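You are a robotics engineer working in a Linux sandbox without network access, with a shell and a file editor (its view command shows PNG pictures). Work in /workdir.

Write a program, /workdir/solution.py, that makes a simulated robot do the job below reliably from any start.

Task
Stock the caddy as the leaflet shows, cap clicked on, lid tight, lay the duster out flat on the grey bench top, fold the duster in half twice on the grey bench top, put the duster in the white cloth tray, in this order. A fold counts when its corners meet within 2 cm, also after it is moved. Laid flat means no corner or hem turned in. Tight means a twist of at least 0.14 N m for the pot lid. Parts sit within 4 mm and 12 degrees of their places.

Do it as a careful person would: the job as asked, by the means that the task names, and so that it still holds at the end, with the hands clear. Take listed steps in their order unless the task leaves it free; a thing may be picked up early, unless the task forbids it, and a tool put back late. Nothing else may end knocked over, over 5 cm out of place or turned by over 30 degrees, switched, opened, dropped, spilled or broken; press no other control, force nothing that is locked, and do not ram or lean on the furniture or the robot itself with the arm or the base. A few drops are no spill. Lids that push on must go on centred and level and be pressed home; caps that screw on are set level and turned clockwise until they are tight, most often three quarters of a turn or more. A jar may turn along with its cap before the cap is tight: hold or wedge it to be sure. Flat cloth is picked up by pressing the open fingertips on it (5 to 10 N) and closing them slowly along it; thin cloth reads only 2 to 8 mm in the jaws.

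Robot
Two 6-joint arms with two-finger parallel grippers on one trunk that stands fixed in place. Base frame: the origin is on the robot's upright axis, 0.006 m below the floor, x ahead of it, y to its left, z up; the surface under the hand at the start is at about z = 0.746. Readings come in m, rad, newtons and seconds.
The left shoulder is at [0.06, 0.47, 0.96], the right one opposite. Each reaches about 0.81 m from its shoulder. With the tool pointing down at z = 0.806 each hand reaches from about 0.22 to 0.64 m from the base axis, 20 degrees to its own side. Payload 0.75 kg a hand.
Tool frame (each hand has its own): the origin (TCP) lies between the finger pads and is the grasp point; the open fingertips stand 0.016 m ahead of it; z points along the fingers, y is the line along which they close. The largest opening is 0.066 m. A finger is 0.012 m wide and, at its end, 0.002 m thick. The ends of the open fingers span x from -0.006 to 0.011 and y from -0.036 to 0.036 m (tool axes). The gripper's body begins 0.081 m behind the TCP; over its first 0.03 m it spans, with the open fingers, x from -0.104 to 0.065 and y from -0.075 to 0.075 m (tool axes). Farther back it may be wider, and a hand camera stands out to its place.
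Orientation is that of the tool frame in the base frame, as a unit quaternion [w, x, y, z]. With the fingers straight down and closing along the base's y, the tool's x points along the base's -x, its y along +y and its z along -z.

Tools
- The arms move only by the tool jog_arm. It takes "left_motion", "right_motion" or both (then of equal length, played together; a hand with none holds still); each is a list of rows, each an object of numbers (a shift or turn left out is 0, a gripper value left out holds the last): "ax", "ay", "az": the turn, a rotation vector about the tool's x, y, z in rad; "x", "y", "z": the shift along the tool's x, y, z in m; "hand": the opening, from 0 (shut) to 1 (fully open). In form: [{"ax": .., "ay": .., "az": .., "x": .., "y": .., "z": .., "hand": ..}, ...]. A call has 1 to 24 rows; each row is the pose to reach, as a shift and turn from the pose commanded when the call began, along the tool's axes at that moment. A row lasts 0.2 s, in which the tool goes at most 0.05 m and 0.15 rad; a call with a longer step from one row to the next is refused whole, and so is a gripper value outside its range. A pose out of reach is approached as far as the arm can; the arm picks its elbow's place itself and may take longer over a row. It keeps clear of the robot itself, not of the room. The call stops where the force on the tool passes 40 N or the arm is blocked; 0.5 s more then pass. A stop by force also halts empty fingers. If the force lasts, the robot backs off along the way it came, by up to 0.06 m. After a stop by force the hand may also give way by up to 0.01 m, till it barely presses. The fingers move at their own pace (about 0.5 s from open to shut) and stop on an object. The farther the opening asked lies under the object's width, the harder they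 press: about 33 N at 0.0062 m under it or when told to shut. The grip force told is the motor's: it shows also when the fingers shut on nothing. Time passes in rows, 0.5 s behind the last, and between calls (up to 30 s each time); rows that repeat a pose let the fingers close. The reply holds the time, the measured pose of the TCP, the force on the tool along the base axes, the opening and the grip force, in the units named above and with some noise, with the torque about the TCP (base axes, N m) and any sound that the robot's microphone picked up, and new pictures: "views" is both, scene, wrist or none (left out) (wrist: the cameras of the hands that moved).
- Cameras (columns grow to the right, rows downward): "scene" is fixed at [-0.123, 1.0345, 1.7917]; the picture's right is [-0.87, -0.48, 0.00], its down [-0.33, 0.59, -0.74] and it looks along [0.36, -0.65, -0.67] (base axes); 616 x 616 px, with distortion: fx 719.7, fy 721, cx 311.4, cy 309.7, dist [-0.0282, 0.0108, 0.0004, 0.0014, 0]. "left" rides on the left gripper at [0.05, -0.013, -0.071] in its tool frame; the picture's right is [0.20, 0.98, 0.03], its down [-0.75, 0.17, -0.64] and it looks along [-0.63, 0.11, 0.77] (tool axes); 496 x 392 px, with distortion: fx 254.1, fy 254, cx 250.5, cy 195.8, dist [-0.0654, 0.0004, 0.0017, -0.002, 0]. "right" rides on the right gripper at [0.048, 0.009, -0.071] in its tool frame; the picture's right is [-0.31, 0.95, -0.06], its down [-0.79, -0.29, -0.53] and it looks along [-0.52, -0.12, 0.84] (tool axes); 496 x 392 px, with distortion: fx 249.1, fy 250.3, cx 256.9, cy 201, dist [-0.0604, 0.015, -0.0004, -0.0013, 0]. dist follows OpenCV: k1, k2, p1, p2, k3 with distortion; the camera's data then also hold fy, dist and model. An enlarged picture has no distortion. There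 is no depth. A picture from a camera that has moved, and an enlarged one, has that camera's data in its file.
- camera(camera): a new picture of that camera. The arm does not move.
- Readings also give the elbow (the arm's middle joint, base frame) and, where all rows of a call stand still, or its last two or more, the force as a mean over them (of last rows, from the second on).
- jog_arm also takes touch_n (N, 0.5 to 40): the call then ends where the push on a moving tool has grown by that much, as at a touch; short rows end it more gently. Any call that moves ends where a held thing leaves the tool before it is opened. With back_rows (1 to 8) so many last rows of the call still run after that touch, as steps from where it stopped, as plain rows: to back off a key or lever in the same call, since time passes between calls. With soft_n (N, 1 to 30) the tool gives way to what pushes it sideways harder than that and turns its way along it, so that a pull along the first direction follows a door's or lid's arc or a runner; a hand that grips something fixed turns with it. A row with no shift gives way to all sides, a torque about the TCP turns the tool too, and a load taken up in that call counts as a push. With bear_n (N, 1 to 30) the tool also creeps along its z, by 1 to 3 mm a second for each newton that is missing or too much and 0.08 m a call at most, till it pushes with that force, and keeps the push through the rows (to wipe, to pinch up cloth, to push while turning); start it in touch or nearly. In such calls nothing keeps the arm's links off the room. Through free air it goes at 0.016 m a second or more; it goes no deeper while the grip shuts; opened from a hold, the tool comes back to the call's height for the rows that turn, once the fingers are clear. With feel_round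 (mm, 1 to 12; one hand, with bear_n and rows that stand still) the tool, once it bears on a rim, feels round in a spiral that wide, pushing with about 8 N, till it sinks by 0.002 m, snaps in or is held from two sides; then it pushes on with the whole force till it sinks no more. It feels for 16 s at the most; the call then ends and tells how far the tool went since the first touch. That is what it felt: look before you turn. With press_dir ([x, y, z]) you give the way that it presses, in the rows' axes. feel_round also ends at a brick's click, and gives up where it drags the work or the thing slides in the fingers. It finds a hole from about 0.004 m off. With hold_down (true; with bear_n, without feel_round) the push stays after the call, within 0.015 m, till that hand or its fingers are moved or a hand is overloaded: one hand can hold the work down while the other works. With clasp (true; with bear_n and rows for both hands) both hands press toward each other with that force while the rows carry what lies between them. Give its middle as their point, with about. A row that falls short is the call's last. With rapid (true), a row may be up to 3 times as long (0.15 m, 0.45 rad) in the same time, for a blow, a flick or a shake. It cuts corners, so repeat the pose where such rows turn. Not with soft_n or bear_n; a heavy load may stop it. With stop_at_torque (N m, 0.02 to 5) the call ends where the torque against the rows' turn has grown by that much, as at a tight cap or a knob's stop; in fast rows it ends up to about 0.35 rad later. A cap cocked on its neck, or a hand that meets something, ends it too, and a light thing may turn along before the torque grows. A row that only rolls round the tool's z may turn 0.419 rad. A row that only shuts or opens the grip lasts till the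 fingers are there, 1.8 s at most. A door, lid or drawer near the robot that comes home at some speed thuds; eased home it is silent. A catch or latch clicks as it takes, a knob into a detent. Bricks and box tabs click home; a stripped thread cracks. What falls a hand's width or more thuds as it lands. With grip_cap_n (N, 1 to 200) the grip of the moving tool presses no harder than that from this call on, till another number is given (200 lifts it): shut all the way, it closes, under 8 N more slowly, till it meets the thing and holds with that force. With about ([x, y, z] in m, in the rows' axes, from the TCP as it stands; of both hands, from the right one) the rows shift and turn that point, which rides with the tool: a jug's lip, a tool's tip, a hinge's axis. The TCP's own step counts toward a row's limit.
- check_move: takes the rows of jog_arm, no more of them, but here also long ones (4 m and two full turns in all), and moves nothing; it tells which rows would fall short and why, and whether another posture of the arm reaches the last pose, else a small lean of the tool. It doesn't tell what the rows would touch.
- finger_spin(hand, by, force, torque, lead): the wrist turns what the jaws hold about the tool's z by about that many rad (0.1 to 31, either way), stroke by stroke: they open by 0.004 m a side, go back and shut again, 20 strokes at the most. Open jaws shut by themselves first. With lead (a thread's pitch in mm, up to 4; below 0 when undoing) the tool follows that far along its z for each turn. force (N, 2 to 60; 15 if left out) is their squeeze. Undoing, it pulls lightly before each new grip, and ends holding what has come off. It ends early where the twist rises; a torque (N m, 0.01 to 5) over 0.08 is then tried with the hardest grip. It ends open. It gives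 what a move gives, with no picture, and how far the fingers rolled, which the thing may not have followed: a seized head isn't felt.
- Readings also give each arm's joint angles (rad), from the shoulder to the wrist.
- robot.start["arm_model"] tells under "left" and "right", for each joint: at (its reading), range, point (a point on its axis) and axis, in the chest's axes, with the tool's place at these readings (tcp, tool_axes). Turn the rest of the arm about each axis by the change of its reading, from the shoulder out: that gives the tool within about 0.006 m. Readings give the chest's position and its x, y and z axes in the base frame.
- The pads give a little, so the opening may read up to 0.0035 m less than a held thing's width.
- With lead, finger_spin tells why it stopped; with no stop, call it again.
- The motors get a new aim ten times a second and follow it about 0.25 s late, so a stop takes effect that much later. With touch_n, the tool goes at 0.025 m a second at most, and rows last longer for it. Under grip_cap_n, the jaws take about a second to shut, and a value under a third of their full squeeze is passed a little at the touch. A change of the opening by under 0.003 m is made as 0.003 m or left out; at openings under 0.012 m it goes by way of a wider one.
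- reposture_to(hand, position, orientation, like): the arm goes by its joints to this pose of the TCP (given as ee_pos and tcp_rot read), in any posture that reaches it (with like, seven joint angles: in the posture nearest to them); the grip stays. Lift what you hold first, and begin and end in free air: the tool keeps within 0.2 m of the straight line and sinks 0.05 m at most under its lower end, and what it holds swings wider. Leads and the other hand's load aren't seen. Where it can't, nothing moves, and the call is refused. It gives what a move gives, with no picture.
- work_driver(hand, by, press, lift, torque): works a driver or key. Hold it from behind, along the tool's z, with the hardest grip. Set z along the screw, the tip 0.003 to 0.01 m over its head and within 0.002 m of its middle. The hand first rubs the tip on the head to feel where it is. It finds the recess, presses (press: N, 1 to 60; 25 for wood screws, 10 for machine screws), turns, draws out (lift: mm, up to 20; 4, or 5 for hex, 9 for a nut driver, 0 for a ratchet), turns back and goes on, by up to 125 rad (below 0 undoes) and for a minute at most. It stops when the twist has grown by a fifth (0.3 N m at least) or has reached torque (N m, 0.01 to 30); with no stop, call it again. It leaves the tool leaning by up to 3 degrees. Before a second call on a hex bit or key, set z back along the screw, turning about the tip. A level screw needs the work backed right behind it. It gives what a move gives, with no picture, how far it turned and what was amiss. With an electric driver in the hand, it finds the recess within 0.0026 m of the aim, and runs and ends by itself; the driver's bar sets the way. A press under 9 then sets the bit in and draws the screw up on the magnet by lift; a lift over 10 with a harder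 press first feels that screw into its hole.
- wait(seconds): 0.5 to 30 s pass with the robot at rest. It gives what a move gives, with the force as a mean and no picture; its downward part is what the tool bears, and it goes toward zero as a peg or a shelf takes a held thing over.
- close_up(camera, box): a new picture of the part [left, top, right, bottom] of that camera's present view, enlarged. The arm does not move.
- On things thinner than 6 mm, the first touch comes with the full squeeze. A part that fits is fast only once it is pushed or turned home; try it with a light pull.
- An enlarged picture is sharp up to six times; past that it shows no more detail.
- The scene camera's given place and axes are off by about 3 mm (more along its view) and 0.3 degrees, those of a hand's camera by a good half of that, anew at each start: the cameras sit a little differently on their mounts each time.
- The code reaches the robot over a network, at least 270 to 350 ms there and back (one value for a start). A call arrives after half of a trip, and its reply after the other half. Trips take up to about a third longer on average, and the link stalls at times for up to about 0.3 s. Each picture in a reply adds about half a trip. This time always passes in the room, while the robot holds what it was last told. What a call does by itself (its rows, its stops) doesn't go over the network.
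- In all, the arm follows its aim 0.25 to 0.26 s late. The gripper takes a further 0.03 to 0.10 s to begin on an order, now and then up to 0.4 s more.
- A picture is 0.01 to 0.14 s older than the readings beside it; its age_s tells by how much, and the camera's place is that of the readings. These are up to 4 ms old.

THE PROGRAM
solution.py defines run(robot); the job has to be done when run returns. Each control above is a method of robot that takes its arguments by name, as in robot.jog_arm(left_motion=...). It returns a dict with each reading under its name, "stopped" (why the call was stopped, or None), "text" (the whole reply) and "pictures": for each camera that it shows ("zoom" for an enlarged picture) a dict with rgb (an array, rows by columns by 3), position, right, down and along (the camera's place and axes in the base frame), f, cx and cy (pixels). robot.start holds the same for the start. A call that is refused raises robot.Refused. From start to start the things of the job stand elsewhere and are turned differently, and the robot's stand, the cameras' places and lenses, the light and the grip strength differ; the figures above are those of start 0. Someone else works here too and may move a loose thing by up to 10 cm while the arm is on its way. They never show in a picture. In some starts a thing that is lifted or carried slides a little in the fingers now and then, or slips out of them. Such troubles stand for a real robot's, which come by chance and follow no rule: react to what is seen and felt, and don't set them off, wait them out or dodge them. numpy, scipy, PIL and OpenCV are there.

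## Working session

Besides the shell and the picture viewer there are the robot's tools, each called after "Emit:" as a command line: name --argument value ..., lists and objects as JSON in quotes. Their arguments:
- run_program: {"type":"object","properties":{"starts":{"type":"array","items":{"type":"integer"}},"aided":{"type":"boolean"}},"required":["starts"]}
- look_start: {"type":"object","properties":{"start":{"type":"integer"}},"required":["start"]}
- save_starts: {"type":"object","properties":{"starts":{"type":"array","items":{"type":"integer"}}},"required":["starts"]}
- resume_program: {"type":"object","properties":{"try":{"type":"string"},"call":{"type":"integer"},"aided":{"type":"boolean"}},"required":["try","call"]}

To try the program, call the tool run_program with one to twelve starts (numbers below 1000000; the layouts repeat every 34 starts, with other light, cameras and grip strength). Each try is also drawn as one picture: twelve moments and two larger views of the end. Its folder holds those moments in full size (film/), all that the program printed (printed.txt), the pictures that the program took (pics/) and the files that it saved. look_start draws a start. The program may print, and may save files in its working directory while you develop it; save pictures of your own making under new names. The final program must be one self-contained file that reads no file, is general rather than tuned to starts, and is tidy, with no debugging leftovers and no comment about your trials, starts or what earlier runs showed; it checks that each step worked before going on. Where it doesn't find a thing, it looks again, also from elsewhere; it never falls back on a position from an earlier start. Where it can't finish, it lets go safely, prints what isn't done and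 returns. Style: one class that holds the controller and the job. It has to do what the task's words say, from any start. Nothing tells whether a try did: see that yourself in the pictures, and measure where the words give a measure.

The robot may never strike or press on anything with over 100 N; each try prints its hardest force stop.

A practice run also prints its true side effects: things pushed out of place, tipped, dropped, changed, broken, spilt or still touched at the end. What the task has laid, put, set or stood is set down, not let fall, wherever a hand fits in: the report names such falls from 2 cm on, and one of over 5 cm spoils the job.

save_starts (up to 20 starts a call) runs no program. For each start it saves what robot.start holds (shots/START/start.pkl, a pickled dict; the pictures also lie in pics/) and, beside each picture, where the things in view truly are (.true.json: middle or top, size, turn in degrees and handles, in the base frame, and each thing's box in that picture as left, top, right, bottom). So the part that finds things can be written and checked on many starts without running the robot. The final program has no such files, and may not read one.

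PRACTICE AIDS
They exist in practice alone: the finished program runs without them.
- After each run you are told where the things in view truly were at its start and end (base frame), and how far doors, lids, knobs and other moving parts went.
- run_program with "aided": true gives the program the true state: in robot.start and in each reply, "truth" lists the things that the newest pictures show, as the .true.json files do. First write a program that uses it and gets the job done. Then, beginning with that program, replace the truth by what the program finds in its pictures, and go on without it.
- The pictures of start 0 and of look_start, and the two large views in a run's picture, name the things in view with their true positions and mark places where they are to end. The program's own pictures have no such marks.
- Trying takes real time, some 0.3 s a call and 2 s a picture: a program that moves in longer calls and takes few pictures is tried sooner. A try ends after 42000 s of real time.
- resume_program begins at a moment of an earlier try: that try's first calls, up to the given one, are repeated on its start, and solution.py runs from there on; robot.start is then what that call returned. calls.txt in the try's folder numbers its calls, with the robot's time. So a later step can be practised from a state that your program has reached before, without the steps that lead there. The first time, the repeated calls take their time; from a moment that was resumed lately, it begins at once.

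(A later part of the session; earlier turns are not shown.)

View /workdir/tmp/o.png

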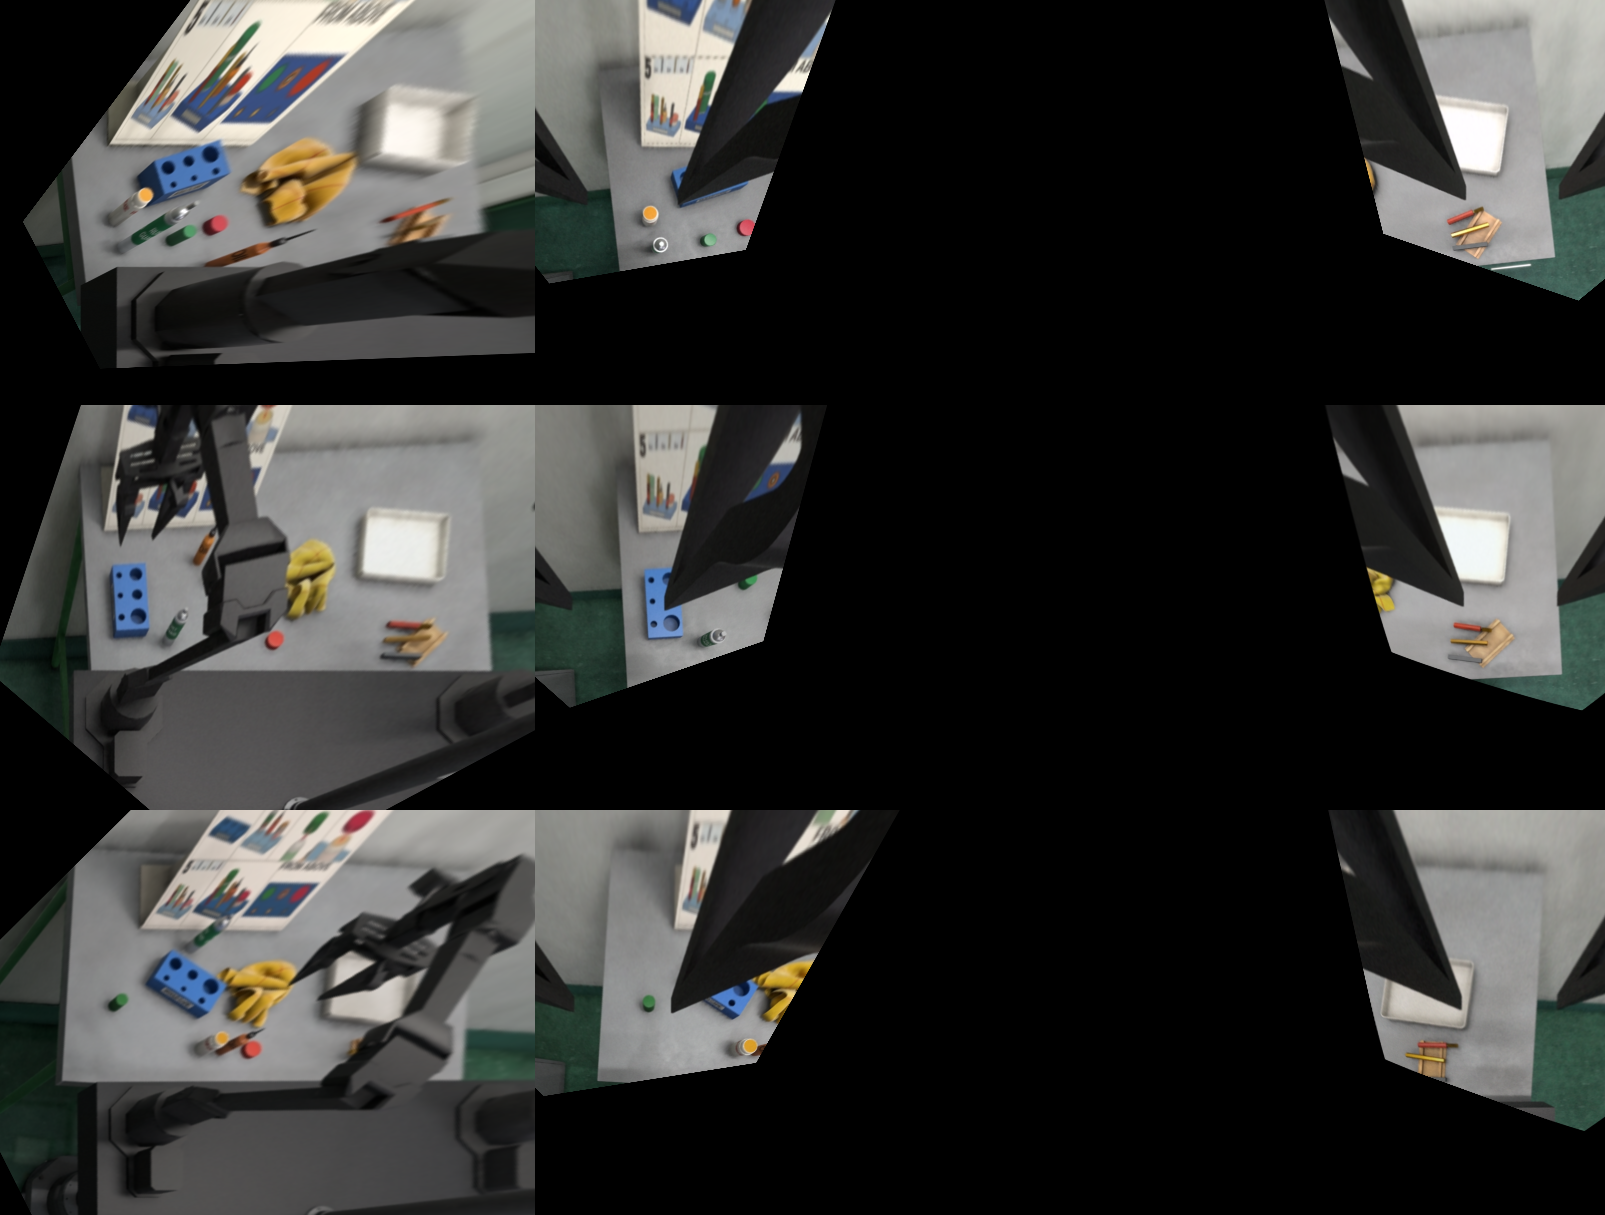

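```bash
cd /workdir; export PYTHONPATH=$PYTHONPATH:.; python - <<'E'
from dev.ed import *
put('40_look.py','find_bench','''    def find_bench(self, hands=()):
        """Fit the bench, whose long side faces the robot, to the scene view and to some hands' views of its near corners."""
        views, grid, chart = [self.look("scene")], level_grid(np.array([0.55, 0.0, self.level]), 1.1, 0.01), 0.0
        for hand in hands:
            spot = np.array([0.33, -0.4 * SENSE[hand], self.level])
            if self.hover(hand, spot, 0.39, SENSE[hand] * np.pi / 2 - bearing(spot - SHOULDER[hand])):
                views.append(self.look(hand))
        for view in views:
            pixels, rays = project(view, grid), view["eye"] - grid
            shown = (in_picture(view, pixels, 10) * (1 - cv2.dilate(sample(tint(view, "black"), pixels), np.ones((3, 3))))
                     * (grid[..., 0] + rays[..., 0] / rays[..., 2] * (PLATFORM_TOP - self.level) > PLATFORM_EDGE + 0.02))
            pale = np.maximum(tint(view, "grey"), ramp(view["hsv"][..., 2], 0.7, 0.9)).astype(np.float32)
            edges = contrast(*(extreme(sample(view["image"], pixels), np.ones((3, 3))) for extreme in (cv2.dilate, cv2.erode)))
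            edges *= cv2.dilate(sample(tint(view, "grey"), pixels), np.ones((5, 5)))
            chart = chart + np.dstack([sample(pale, pixels) - 0.5, edges]) * shown[..., None]
        ahead = grid[..., 0] - BENCH_SIZE[1] / 2 - PLATFORM_EDGE
        allowed = (0 < ahead) & (ahead < 0.2) & (np.abs(grid[..., 1]) < 0.3)
        self.bench = match_pattern(chart, grid, bench_pattern, 0.75, np.arange(-14, 15) * 0.025 - np.pi / 2, allowed)[0][1]
        self.note('bench', self.bench[:2, 3] * 1000, np.degrees(bearing(self.bench[:, 0])), self.true('bench'))  #D
''')
E
python build.py -; grep -n '^SENSE' src/10_head.py; sed -i 's/>25 or abs(a)>2.5/>18 or abs(a)>2/' tmp/t3.py; python tmp/t3.py; cat > tmp/t4.py <<'E'
from dev.util import *
for s in (178,153,122,144,150,160):
    run=f'{sys.argv[1]}_start{s}';j=state(run,'cal');V_=views(run)
    for h in HANDS:
        spot=np.array([0.33, -0.4 * SENSE[h], j.level]);q=j.outlook(h,spot,.39,SENSE[h] * np.pi / 2 - bearing(spot - SHOULDER[h]))
        if s==178 or q is None: print(h,q,q is not None and (j.tool(h,q)@j.mount[h])[:3,2:].T)
    n=[int(l[1:].split()[0]) for l in open(f'runs/{run}/notes.txt') if '] bench' in l][-1]
    it=iter([load(V_[k]) for k in [k for k in V_ if k<=n][-3:]]);j.look=lambda c:next(it);j.hover=lambda *a:True;j.find_bench(HANDS)
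E
python tmp/t4.py 141
```

```text
UNKNOWN in_tool
unused: {'work'} set()
20:SENSE = {"left": -1.0, "right": 1.0}
141_start178 8 [ 144. -272.] -7.0
141_start153 17 [ 151. -236.] 4.2
141_start150 14 [60. -9.] -1.0
141_start144 8 [144.  18.] -1.3
141_start122 20 [114.  -4.] 1.1
140_start180 10 [ 10. -15.] -2.1
140_start158 22 [ -3. -19.] -2.0
140_start157 21 [ 14. -14.] -2.1
133_start143 7 [-20.  -8.] 1.4
133_start139 3 [37. -7.] -1.9
129_start137 1 [ 15. -17.] -3.4
128_start115 13 [47.  1.] 0.6
128_start114 12 [27. -4.] 0.4
126_start112 10 [ 10. -15.] -2.1
126_start104 2 [154.  -7.] -1.9
117_start80 12 [ 37. -14.] -2.4
117_start70 2 [44. -7.] -0.4
72 [  0.55  -0.22 -97.  ] [  0.63   0.02 -83.  ]
left [-0.   -0.23  1.9   0.03  1.49 -1.51] [[ 0.1  -0.55 -0.83]
 [ 0.33  0.51  1.11]]
right [-0.05 -0.24  1.93  0.06  1.44 -1.66] [[ 0.14  0.56 -0.82]
 [ 0.33 -0.53  1.1 ]]
bench [700.   0.] -81.40563307303766 {'name': 'grey bench top', 'top': [0.566, -0.018, 0.736], 'size': [1.18, 0.68], 'yaw': -83.0}
bench [ 660. -110.] -98.59436692696234 {'name': 'grey bench top', 'top': [0.559, -0.054, 0.731], 'size': [1.18, 0.68], 'yaw': -87.0}
bench [640. -10.] -92.86478897565412 {'name': 'grey bench top', 'top': [0.546, -0.006, 0.731], 'size': [1.18, 0.68], 'yaw': -94.0}
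bench [710.   0.] -84.27042204869176 {'name': 'grey bench top', 'top': [0.566, -0.018, 0.739], 'size': [1.18, 0.68], 'yaw': -83.0}
bench [620. -60.] -88.56760551217295 {'name': 'grey bench top', 'top': [0.55, -0.061, 0.731], 'size': [1.18, 0.68], 'yaw': -89.0}
bench [ 600. -110.] -95.72957795130824 {'name': 'grey bench top', 'top': [0.595, -0.1, 0.744], 'size': [1.18, 0.68], 'yaw': -95.0}
```

```bash
cd /workdir; export PYTHONPATH=$PYTHONPATH:.; python - <<'E'
from dev.ed import *
sub('40_look.py','0.39, SENSE[hand] * np.pi / 2 - bearing(spot','0.39, -SENSE[hand] * np.pi / 2 - bearing(spot',1)
sub('20_vision.py','-1.0 * (out < 0.04) * (y < 0.2))','-1.0 * (out < np.where(y < -0.2, 0.12, 0.04)) * (y < 0.2))',1)
E
python build.py -; python tmp/t3.py; sed -i 's/\.39,SENSE/.39,-SENSE/' tmp/t4.py; python tmp/t4.py 141
```

```text
UNKNOWN in_tool
unused: {'work'} set()
141_start178 8 [ 144. -272.] -7.0
141_start153 17 [ 151. -236.] 4.2
141_start150 14 [60. -9.] -1.0
141_start122 20 [94. -4.] 2.6
140_start180 10 [ 10. -15.] -2.1
140_start158 22 [ -3. -19.] -2.0
140_start157 21 [ 14. -14.] -2.1
133_start139 3 [37. -7.] -1.9
129_start137 1 [ 15. -17.] -3.4
128_start115 13 [47.  1.] 0.6
128_start114 12 [27. -4.] 0.4
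126_start104 2 [54.  3.] 1.0
117_start80 12 [ 37. -14.] -2.4
117_start70 2 [44. -7.] -0.4
72 [  0.55  -0.22 -97.  ] [  0.63   0.02 -83.  ]
left [ 0.45 -0.19  1.86  0.03  1.49  2.08] [[-0.1   0.55 -0.83]
 [ 0.33  0.29  1.11]]
right [ 0.48 -0.21  1.89  0.06  1.44  2.  ] [[-0.14 -0.56 -0.82]
 [ 0.33 -0.27  1.1 ]]
bench [640. -40.] -91.43239448782705 {'name': 'grey bench top', 'top': [0.566, -0.018, 0.736], 'size': [1.18, 0.68], 'yaw': -83.0}
bench [600. -60.] -88.56760551217295 {'name': 'grey bench top', 'top': [0.559, -0.054, 0.731], 'size': [1.18, 0.68], 'yaw': -87.0}
bench [630. -10.] -92.86478897565412 {'name': 'grey bench top', 'top': [0.546, -0.006, 0.731], 'size': [1.18, 0.68], 'yaw': -94.0}
bench [560. -20.] -82.8380275608647 {'name': 'grey bench top', 'top': [0.566, -0.018, 0.739], 'size': [1.18, 0.68], 'yaw': -83.0}
bench [620. -60.] -88.56760551217295 {'name': 'grey bench top', 'top': [0.55, -0.061, 0.731], 'size': [1.18, 0.68], 'yaw': -89.0}
bench [ 600. -110.] -95.72957795130824 {'name': 'grey bench top', 'top': [0.595, -0.1, 0.744], 'size': [1.18, 0.68], 'yaw': -95.0}
```

```bash
cd /workdir; export PYTHONPATH=$PYTHONPATH:.; python - <<'E'
from dev.ed import *
sub('40_look.py','np.dstack([sample(pale, pixels) - 0.5, edges])','np.dstack([sample(pale, pixels) - 1, -sample(pale, pixels), edges])',1)
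put('20_vision.py','bench_pattern','''def bench_pattern(x, y):
    """Where the bench makes a view pale, where the floor beside it doesn't, and where it makes edges."""
    out = outside_box(x, y, BENCH_SIZE)
    return np.dstack([np.abs(out + 0.03) < 0.03, (np.abs(out - 0.03) < 0.03) * (y < -0.05),
                      ramp(np.abs(out), 0.012, 0.002) - 0.3 * (np.abs(out + 0.035) < 0.015)])
''')
E
python build.py -; python tmp/t3.py;  python tmp/t4.py 141 | grep bench
```

```text
UNKNOWN in_tool
unused: {'work'} set()
141_start178 8 [-16. -32.] -22.8
141_start153 17 [21. -6.] -1.6
133_start143 7 [-20.  -8.] 1.4
128_start114 12 [-33.  -4.] 0.4
117_start80 12 [-33.  -4.] 0.4
117_start69 1 [-25.  -7.] -0.6
72 [  0.55  -0.22 -97.  ] [  0.63   0.02 -83.  ]
bench [530. -30.] -82.8380275608647 {'name': 'grey bench top', 'top': [0.566, -0.018, 0.736], 'size': [1.18, 0.68], 'yaw': -83.0}
bench [570. -60.] -88.56760551217295 {'name': 'grey bench top', 'top': [0.559, -0.054, 0.731], 'size': [1.18, 0.68], 'yaw': -87.0}
bench [550.   0.] -92.86478897565412 {'name': 'grey bench top', 'top': [0.546, -0.006, 0.731], 'size': [1.18, 0.68], 'yaw': -94.0}
bench [550. -20.] -82.8380275608647 {'name': 'grey bench top', 'top': [0.566, -0.018, 0.739], 'size': [1.18, 0.68], 'yaw': -83.0}
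bench [530. -60.] -87.13521102434588 {'name': 'grey bench top', 'top': [0.55, -0.061, 0.731], 'size': [1.18, 0.68], 'yaw': -89.0}
bench [ 590. -100.] -94.29718346348118 {'name': 'grey bench top', 'top': [0.595, -0.1, 0.744], 'size': [1.18, 0.68], 'yaw': -95.0}
```

```bash
cd /workdir; export PYTHONPATH=$PYTHONPATH:.; python dev/show.py rim_corners ring_depth even_ring; cat > tmp/t5.py <<'E'
from dev.util import *
import re
D=[]
for r in sorted(glob.glob('runs/1[1-4]*/notes.txt')):
    run=r.split('/')[1];V_=None
    for l in open(r):
        if ' cloth area' in l and '[[' in l and float(l.split()[4])>0.94:
            n=int(l[1:].split()[0])
            if not glob.glob(f'runs/{run}/state_{n}_seen.pkl') or int(re.search(r'dent (\d+)',l)[1])>16: continue
            try:
                V_=V_ or views(run);j=state(run,f'_{n}_seen');vs=[load(V_[n-1]),load(V_[n])]
            except Exception as e: continue
            g=level_grid(flat(j.place['duster'][:3,3])+j.level*UP,.3,.0015);rim=rim_of(np.maximum(j.cloth_chart(vs,g+.002*UP),0),g)
            D.append((run,n,rim,np.array(eval(re.search(r'\[\[.*\]\]',l)[0]))/1000,j.hangs))
pickle.dump(D,open('tmp/flat.pkl','wb'));print(len(D))
E
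python tmp/t5.py; cat > tmp/t6.py <<'E'
from dev.util import *
D=pickle.load(open('tmp/flat.pkl','rb'));j=Dev.__new__(Dev);R=[]
for run,n,rim,own,h in D:
    j.hangs=h;box=rim_box(rim);C=rim_corners(rim)
    d=length(box[:,None]-rim).min(1);e=length((box[:,None]-own)[...,:2]).min(1)
    s=np.array([max([c[3] for c in C if length(c[0]-b)<.025],default=0) for b in box]);k=d.argmax()
    R.append((round(d[k]*1e3,1),round(e[k]*1e3),round(s[k],2),round(e.max()*1e3),round(length(even_ring(box)[:,None]-rim).min(1).max()*1e3),j.lies_square(rim,0),run,n))
for r in sorted(R):
    if r[0]>4.5 and r[0]<12 or not r[5] and r[0]<12: print(*r)
print(len(R),sum(r[0]<=4.5 for r in R))
E
python tmp/t6.py
```

```text
def rim_corners(rim):
    """The corners of a cloth's rim: tip, the ways of the rim before and after it, how square it is."""
    def spot(offset):
        return np.roll(rim, -offset, 0)

    def opening(before, after):
        return np.arctan2(np.cross(after, before)[:, 2], (after * before).sum(1)) % (2 * np.pi)

    sharp = opening(spot(-9) - rim, spot(9) - rim) + opening(spot(-20) - rim, spot(20) - rim)
    before, after = unit(spot(-32) - spot(-4)), unit(spot(32) - spot(4))
    crooked = np.max([length(np.cross(spot(way * offset) - spot(way * 4), side))
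                      for way, side in ((-1, before), (1, after)) for offset in range(0, 32, 4)], 0)
    square = np.exp(-((opening(before, after) - np.pi / 2) / 0.35) ** 2 - (crooked / 0.007) ** 2)
    tips = np.flatnonzero((sharp == ndimage.minimum_filter1d(sharp, 25, mode="wrap")) & (sharp < 5.2))
    return [(rim[i], before[i], after[i], square[i]) for i in tips]
def ring_depth(ring, points):
    """How far points lie inside a closed line."""
    return np.array([cv2.pointPolygonTest(ring[:, :2].astype(np.float32), point[:2].tolist(), True) for point in points])
def even_ring(ring, step=0.002):
    """A closed line, anticlockwise and with its points at even steps."""
    ring = np.vstack([ring, ring[:1]])[::1 if ring_area(ring) > 0 else -1]
    run = np.r_[0, np.cumsum(length(np.diff(ring, axis=0)))]
    return np.stack([np.interp(np.arange(0, run[-1], step), run, column) for column in ring.T], -1)
0
0 0
```

```bash
cd /workdir; export PYTHONPATH=$PYTHONPATH:.; sed -i "s/f'_{n}_seen'/f'{n}_seen'/" tmp/t5.py; python tmp/t5.py; python tmp/t6.py
```

```text
101
4.6 7 0.9 7 5 True 133_start138 563
4.8 5 0.89 25 13 False 133_start189 555
5.1 4 0.72 4 5 True 133_start138 612
5.2 5 0.8 5 5 True 128_start125 478
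5.4 4 0.76 7 5 True 128_start117 503
5.4 5 0.81 12 6 False 129_start135 514
5.4 6 0.74 6 5 False 117_start84 571
5.5 3 0.73 14 5 False 117_start76 462
5.6 4 0.87 7 6 True 117_start92 554
5.7 8 0.75 8 5 True 133_start136 488
5.8 3 0.69 28 7 False 128_start120 564
5.9 6 0.87 6 5 True 126_start110 708
6.0 3 0.81 13 6 False 140_start156 470
6.0 5 0.74 7 6 True 123_start86 728
6.1 4 0.87 9 6 True 126_start105 557
6.1 5 0.74 7 6 True 121_start86 728
6.1 5 0.81 5 6 True 126_start105 533
6.1 8 0.9 8 6 False 129_start131 461
6.2 4 0.77 8 6 True 117_start86 725
6.3 6 0.89 26 9 False 126_start104 513
6.4 2 0.85 7 6 True 129_start129 512
6.4 4 0.76 10 6 True 140_start151 521
6.4 7 0.91 7 6 True 140_start149 469
6.5 4 0.86 7 6 True 129_start130 502
6.5 6 0.77 6 6 True 129_start127 498
6.6 4 0.73 5 7 False 126_start110 684
6.6 5 0.78 14 6 False 140_start152 565
6.6 5 0.82 5 6 True 128_start114 609
6.6 5 0.82 7 6 True 117_start80 828
6.6 6 0.76 6 6 True 140_start148 486
6.6 10 0.82 10 7 True 140_start158 441
6.6 10 0.85 10 7 False 133_start140 471
6.7 5 0.78 5 7 True 140_start152 590
6.8 5 0.74 7 6 True 125_start86 728
6.8 5 0.83 7 7 True 128_start122 491
6.8 5 0.86 7 6 False 117_start84 536
6.8 6 0.85 6 7 True 133_start167 530
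6.8 8 0.9 8 7 True 117_start93 545
7.0 4 0.79 22 11 False 126_start104 489
7.0 4 0.82 7 7 False 129_start155 478
7.0 9 0.87 9 7 True 128_start119 467
7.1 8 0.82 8 7 True 129_start155 508
7.2 8 0.91 8 7 True 129_start131 490
7.4 5 0.81 5 7 True 140_start156 500
7.4 7 0.77 16 7 False 117_start98 509
7.6 6 0.47 7 8 False 133_start142 538
7.6 7 0.86 10 7 False 133_start147 505
7.6 9 0.76 9 7 True 129_start126 477
7.7 5 0.79 5 7 True 133_start140 501
7.7 7 0.8 7 8 True 140_start157 468
7.7 9 0.81 9 7 True 129_start127 523
7.8 3 0.86 3 8 True 128_start120 617
7.8 8 0.79 8 8 True 129_start132 497
7.9 5 0.76 5 8 True 126_start103 502
7.9 8 0.81 8 8 True 128_start118 600
7.9 15 0.53 15 8 True 133_start189 579
8.0 6 0.83 6 8 True 133_start139 673
8.0 8 0.8 9 8 True 133_start141 540
8.1 20 0.74 20 8 True 140_start180 416
8.2 6 0.6 6 8 True 133_start138 572
8.3 7 0.8 8 8 True 126_start113 520
8.3 9 0.8 12 8 False 128_start118 564
8.5 9 0.82 9 8 True 128_start120 592
8.5 10 0.9 10 8 False 140_start148 458
8.6 7 0.87 12 9 False 126_start103 477
8.8 8 0.77 25 11 False 126_start104 536
9.2 10 0.56 10 9 False 117_start81 433
9.2 12 0.84 12 9 True 129_start135 545
9.3 6 0.87 32 9 False 126_start102 496
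9.3 7 0.69 8 9 True 128_start123 590
9.4 8 0.78 8 11 True 133_start147 537
9.5 21 0.21 21 9 True 140_start153 430
9.6 8 0.7 8 9 False 128_start123 528
9.9 7 0.58 16 10 False 129_start130 474
10.0 9 0.65 9 10 True 140_start150 1180
10.0 10 0.76 10 10 False 140_start148 448
10.1 10 0.6 11 10 True 133_start143 561
10.1 15 0.88 15 15 False 128_start122 461
10.4 9 0.83 15 10 False 140_start148 423
10.5 6 0.57 8 10 True 129_start134 660
10.5 15 0.38 15 10 True 117_start89 595
10.6 9 0.62 10 11 False 128_start123 497
10.6 10 0.49 10 10 True 133_start147 638
10.9 5 0.56 6 11 True 129_start134 637
10.9 9 0.74 9 11 True 126_start109 526
10.9 10 0.73 10 11 True 128_start123 561
11.6 12 0.38 12 11 True 126_start111 433
101 0
```

```bash
cd /workdir; export PYTHONPATH=$PYTHONPATH:.; cat > tmp/t6.py <<'E'
from dev.util import *
D=pickle.load(open('tmp/flat.pkl','rb'));j=Dev.__new__(Dev);R=[]
for run,n,rim,own,h in D:
    j.hangs=h;box=rim_box(rim);C=rim_corners(rim)
    e=length((box[:,None]-own)[...,:2]).argmin(1)
    for k,(b,w) in enumerate(zip(box,unit(unit(box-np.roll(box,1,0))+unit(box-np.roll(box,-1,0))))):
        a=rim@w;tip=rim[a>a.max()-0.006]
        R.append((round(np.ptp(tip@np.cross(UP,w))*1e3,1),round(ring_depth(rim,own[e[k]][None])[0]*1e3,1),round(own[e[k]][2]*1e3),round(max([c[3] for c in C if length(c[0]-b)<.025],default=0),2),j.lies_square(rim,0),run,n,b))
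R.sort(key=lambda r:-r[0]);ims=[]
for r in R[:16]:
    print(*r[:-1]);V_=views(r[5]);ims.append(np.hstack([topdown(load(V_[r[6]-k]),r[7],.04,.0004)[:200,:200] for k in (1,0)]));cv2.putText(ims[-1],f'{r[0]} {r[4]}',(3,14),0,.5,(255,255,255))
print(np.percentile([r[0] for r in R],[5,50,90,95]))
cv2.imwrite('tmp/o.png',np.vstack([np.hstack(ims[i:i+4]) for i in range(0,16,4)]))
E
python tmp/t6.py
```

```text
39.3 7.6 1 0.13 False 133_start139 643
36.0 27.5 24 0.26 False 117_start93 671
35.8 8.8 1 0.29 False 133_start139 553
34.0 6.5 1 0.21 True 140_start153 430
32.9 2.3 9 0.3 False 117_start81 591
32.9 17.8 6 0.16 False 140_start154 608
32.8 2.1 9 0.41 False 117_start81 643
32.4 3.5 9 0.24 False 117_start81 618
31.5 1.0 1 0.56 False 117_start81 433
28.5 2.7 10 0.51 False 140_start150 1045
28.3 2.5 1 0.36 False 126_start103 477
25.8 -2.1 1 0.76 True 133_start139 673
25.6 10.6 3 0.61 False 128_start120 564
25.5 -6.8 1 0.56 True 129_start134 637
25.2 -4.2 1 0.57 True 129_start134 660
25.1 20.2 1 0.59 False 140_start154 492
[14.   16.85 20.87 23.07]
```

View /workdir/tmp/o.png

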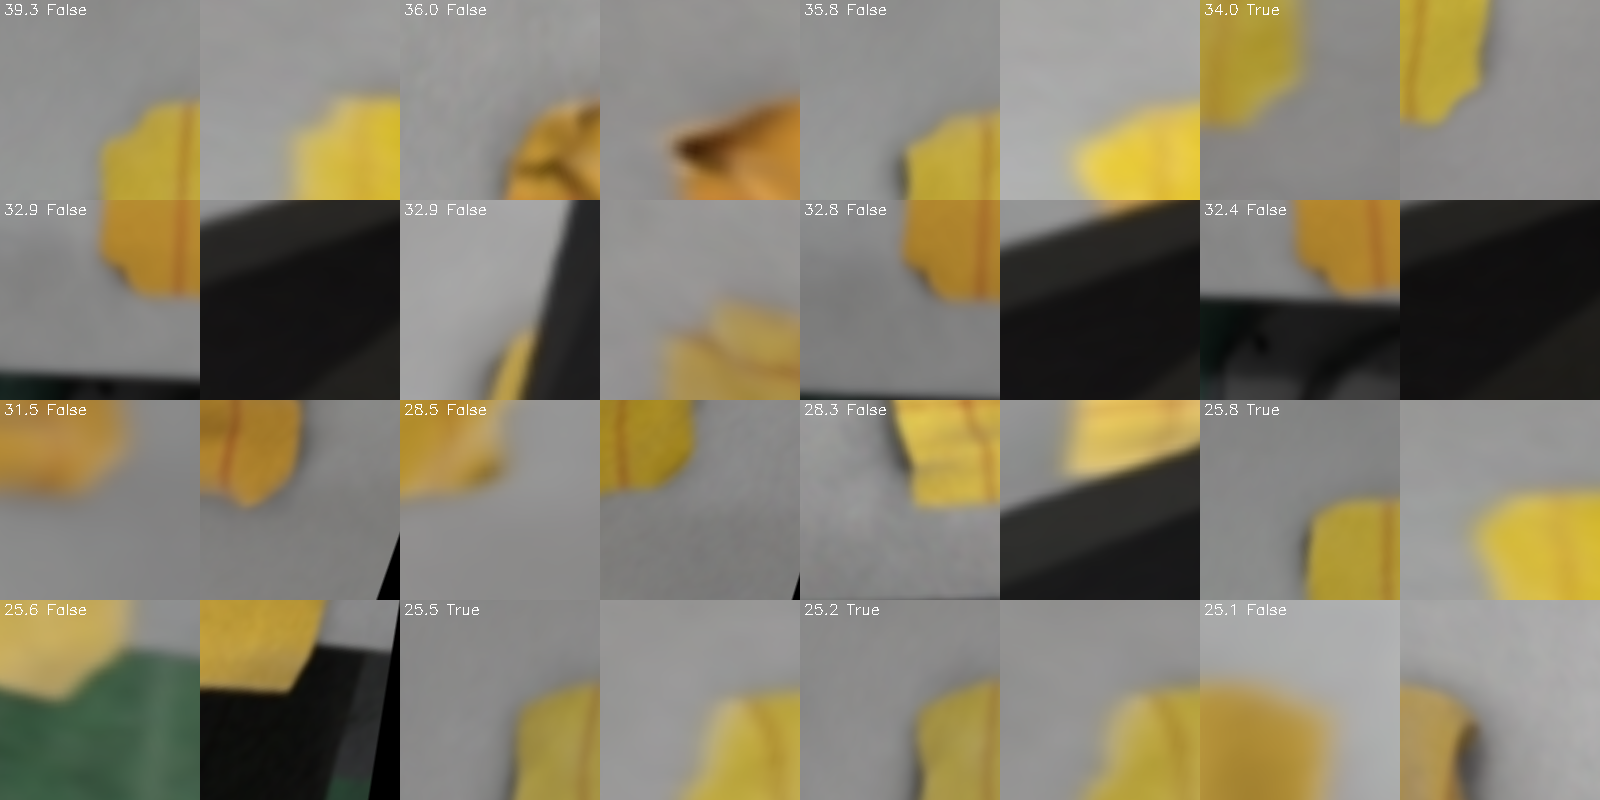

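```bash
cd /workdir && export PYTHONPATH=$PYTHONPATH:. && python dev/show.py lies_square && cat tmp/t6.py | head -60 && wc -l src/*.py
```

```text
    def lies_square(self, rim, folds):
        """Whether a rim is that of the duster with so many folds, with no corner or side dented by more than its ripples."""
        box, (least, most, dent) = rim_box(rim), FOLDED[folds]
        sides, ripples = length(np.roll(box, -1, 0) - box).reshape(2, 2), 0.0 if folds else 0.004 * ramp(self.hangs, 5, 12)
        return (((least < sides + ripples) & (sides < most)).all()
                and length(even_ring(box)[:, None] - rim).min(1).max() < dent + ripples / 2)
from dev.util import *
D=pickle.load(open('tmp/flat.pkl','rb'));j=Dev.__new__(Dev);R=[]
for run,n,rim,own,h in D:
    j.hangs=h;box=rim_box(rim);C=rim_corners(rim)
    e=length((box[:,None]-own)[...,:2]).argmin(1)
    for k,(b,w) in enumerate(zip(box,unit(unit(box-np.roll(box,1,0))+unit(box-np.roll(box,-1,0))))):
        a=rim@w;tip=rim[a>a.max()-0.006]
        R.append((round(np.ptp(tip@np.cross(UP,w))*1e3,1),round(ring_depth(rim,own[e[k]][None])[0]*1e3,1),round(own[e[k]][2]*1e3),round(max([c[3] for c in C if length(c[0]-b)<.025],default=0),2),j.lies_square(rim,0),run,n,b))
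R.sort(key=lambda r:-r[0]);ims=[]
for r in R[:16]:
    print(*r[:-1]);V_=views(r[5]);ims.append(np.hstack([topdown(load(V_[r[6]-k]),r[7],.04,.0004)[:200,:200] for k in (1,0)]));cv2.putText(ims[-1],f'{r[0]} {r[4]}',(3,14),0,.5,(255,255,255))
print(np.percentile([r[0] for r in R],[5,50,90,95]))
cv2.imwrite('tmp/o.png',np.vstack([np.hstack(ims[i:i+4]) for i in range(0,16,4)]))
   311 src/10_head.py
   470 src/20_vision.py
   196 src/30_control.py
   109 src/35_plan.py
   253 src/40_look.py
   196 src/50_find.py
   561 src/60_stock.py
   921 src/70_cloth.py
   130 src/90_job.py
  3147 total
```

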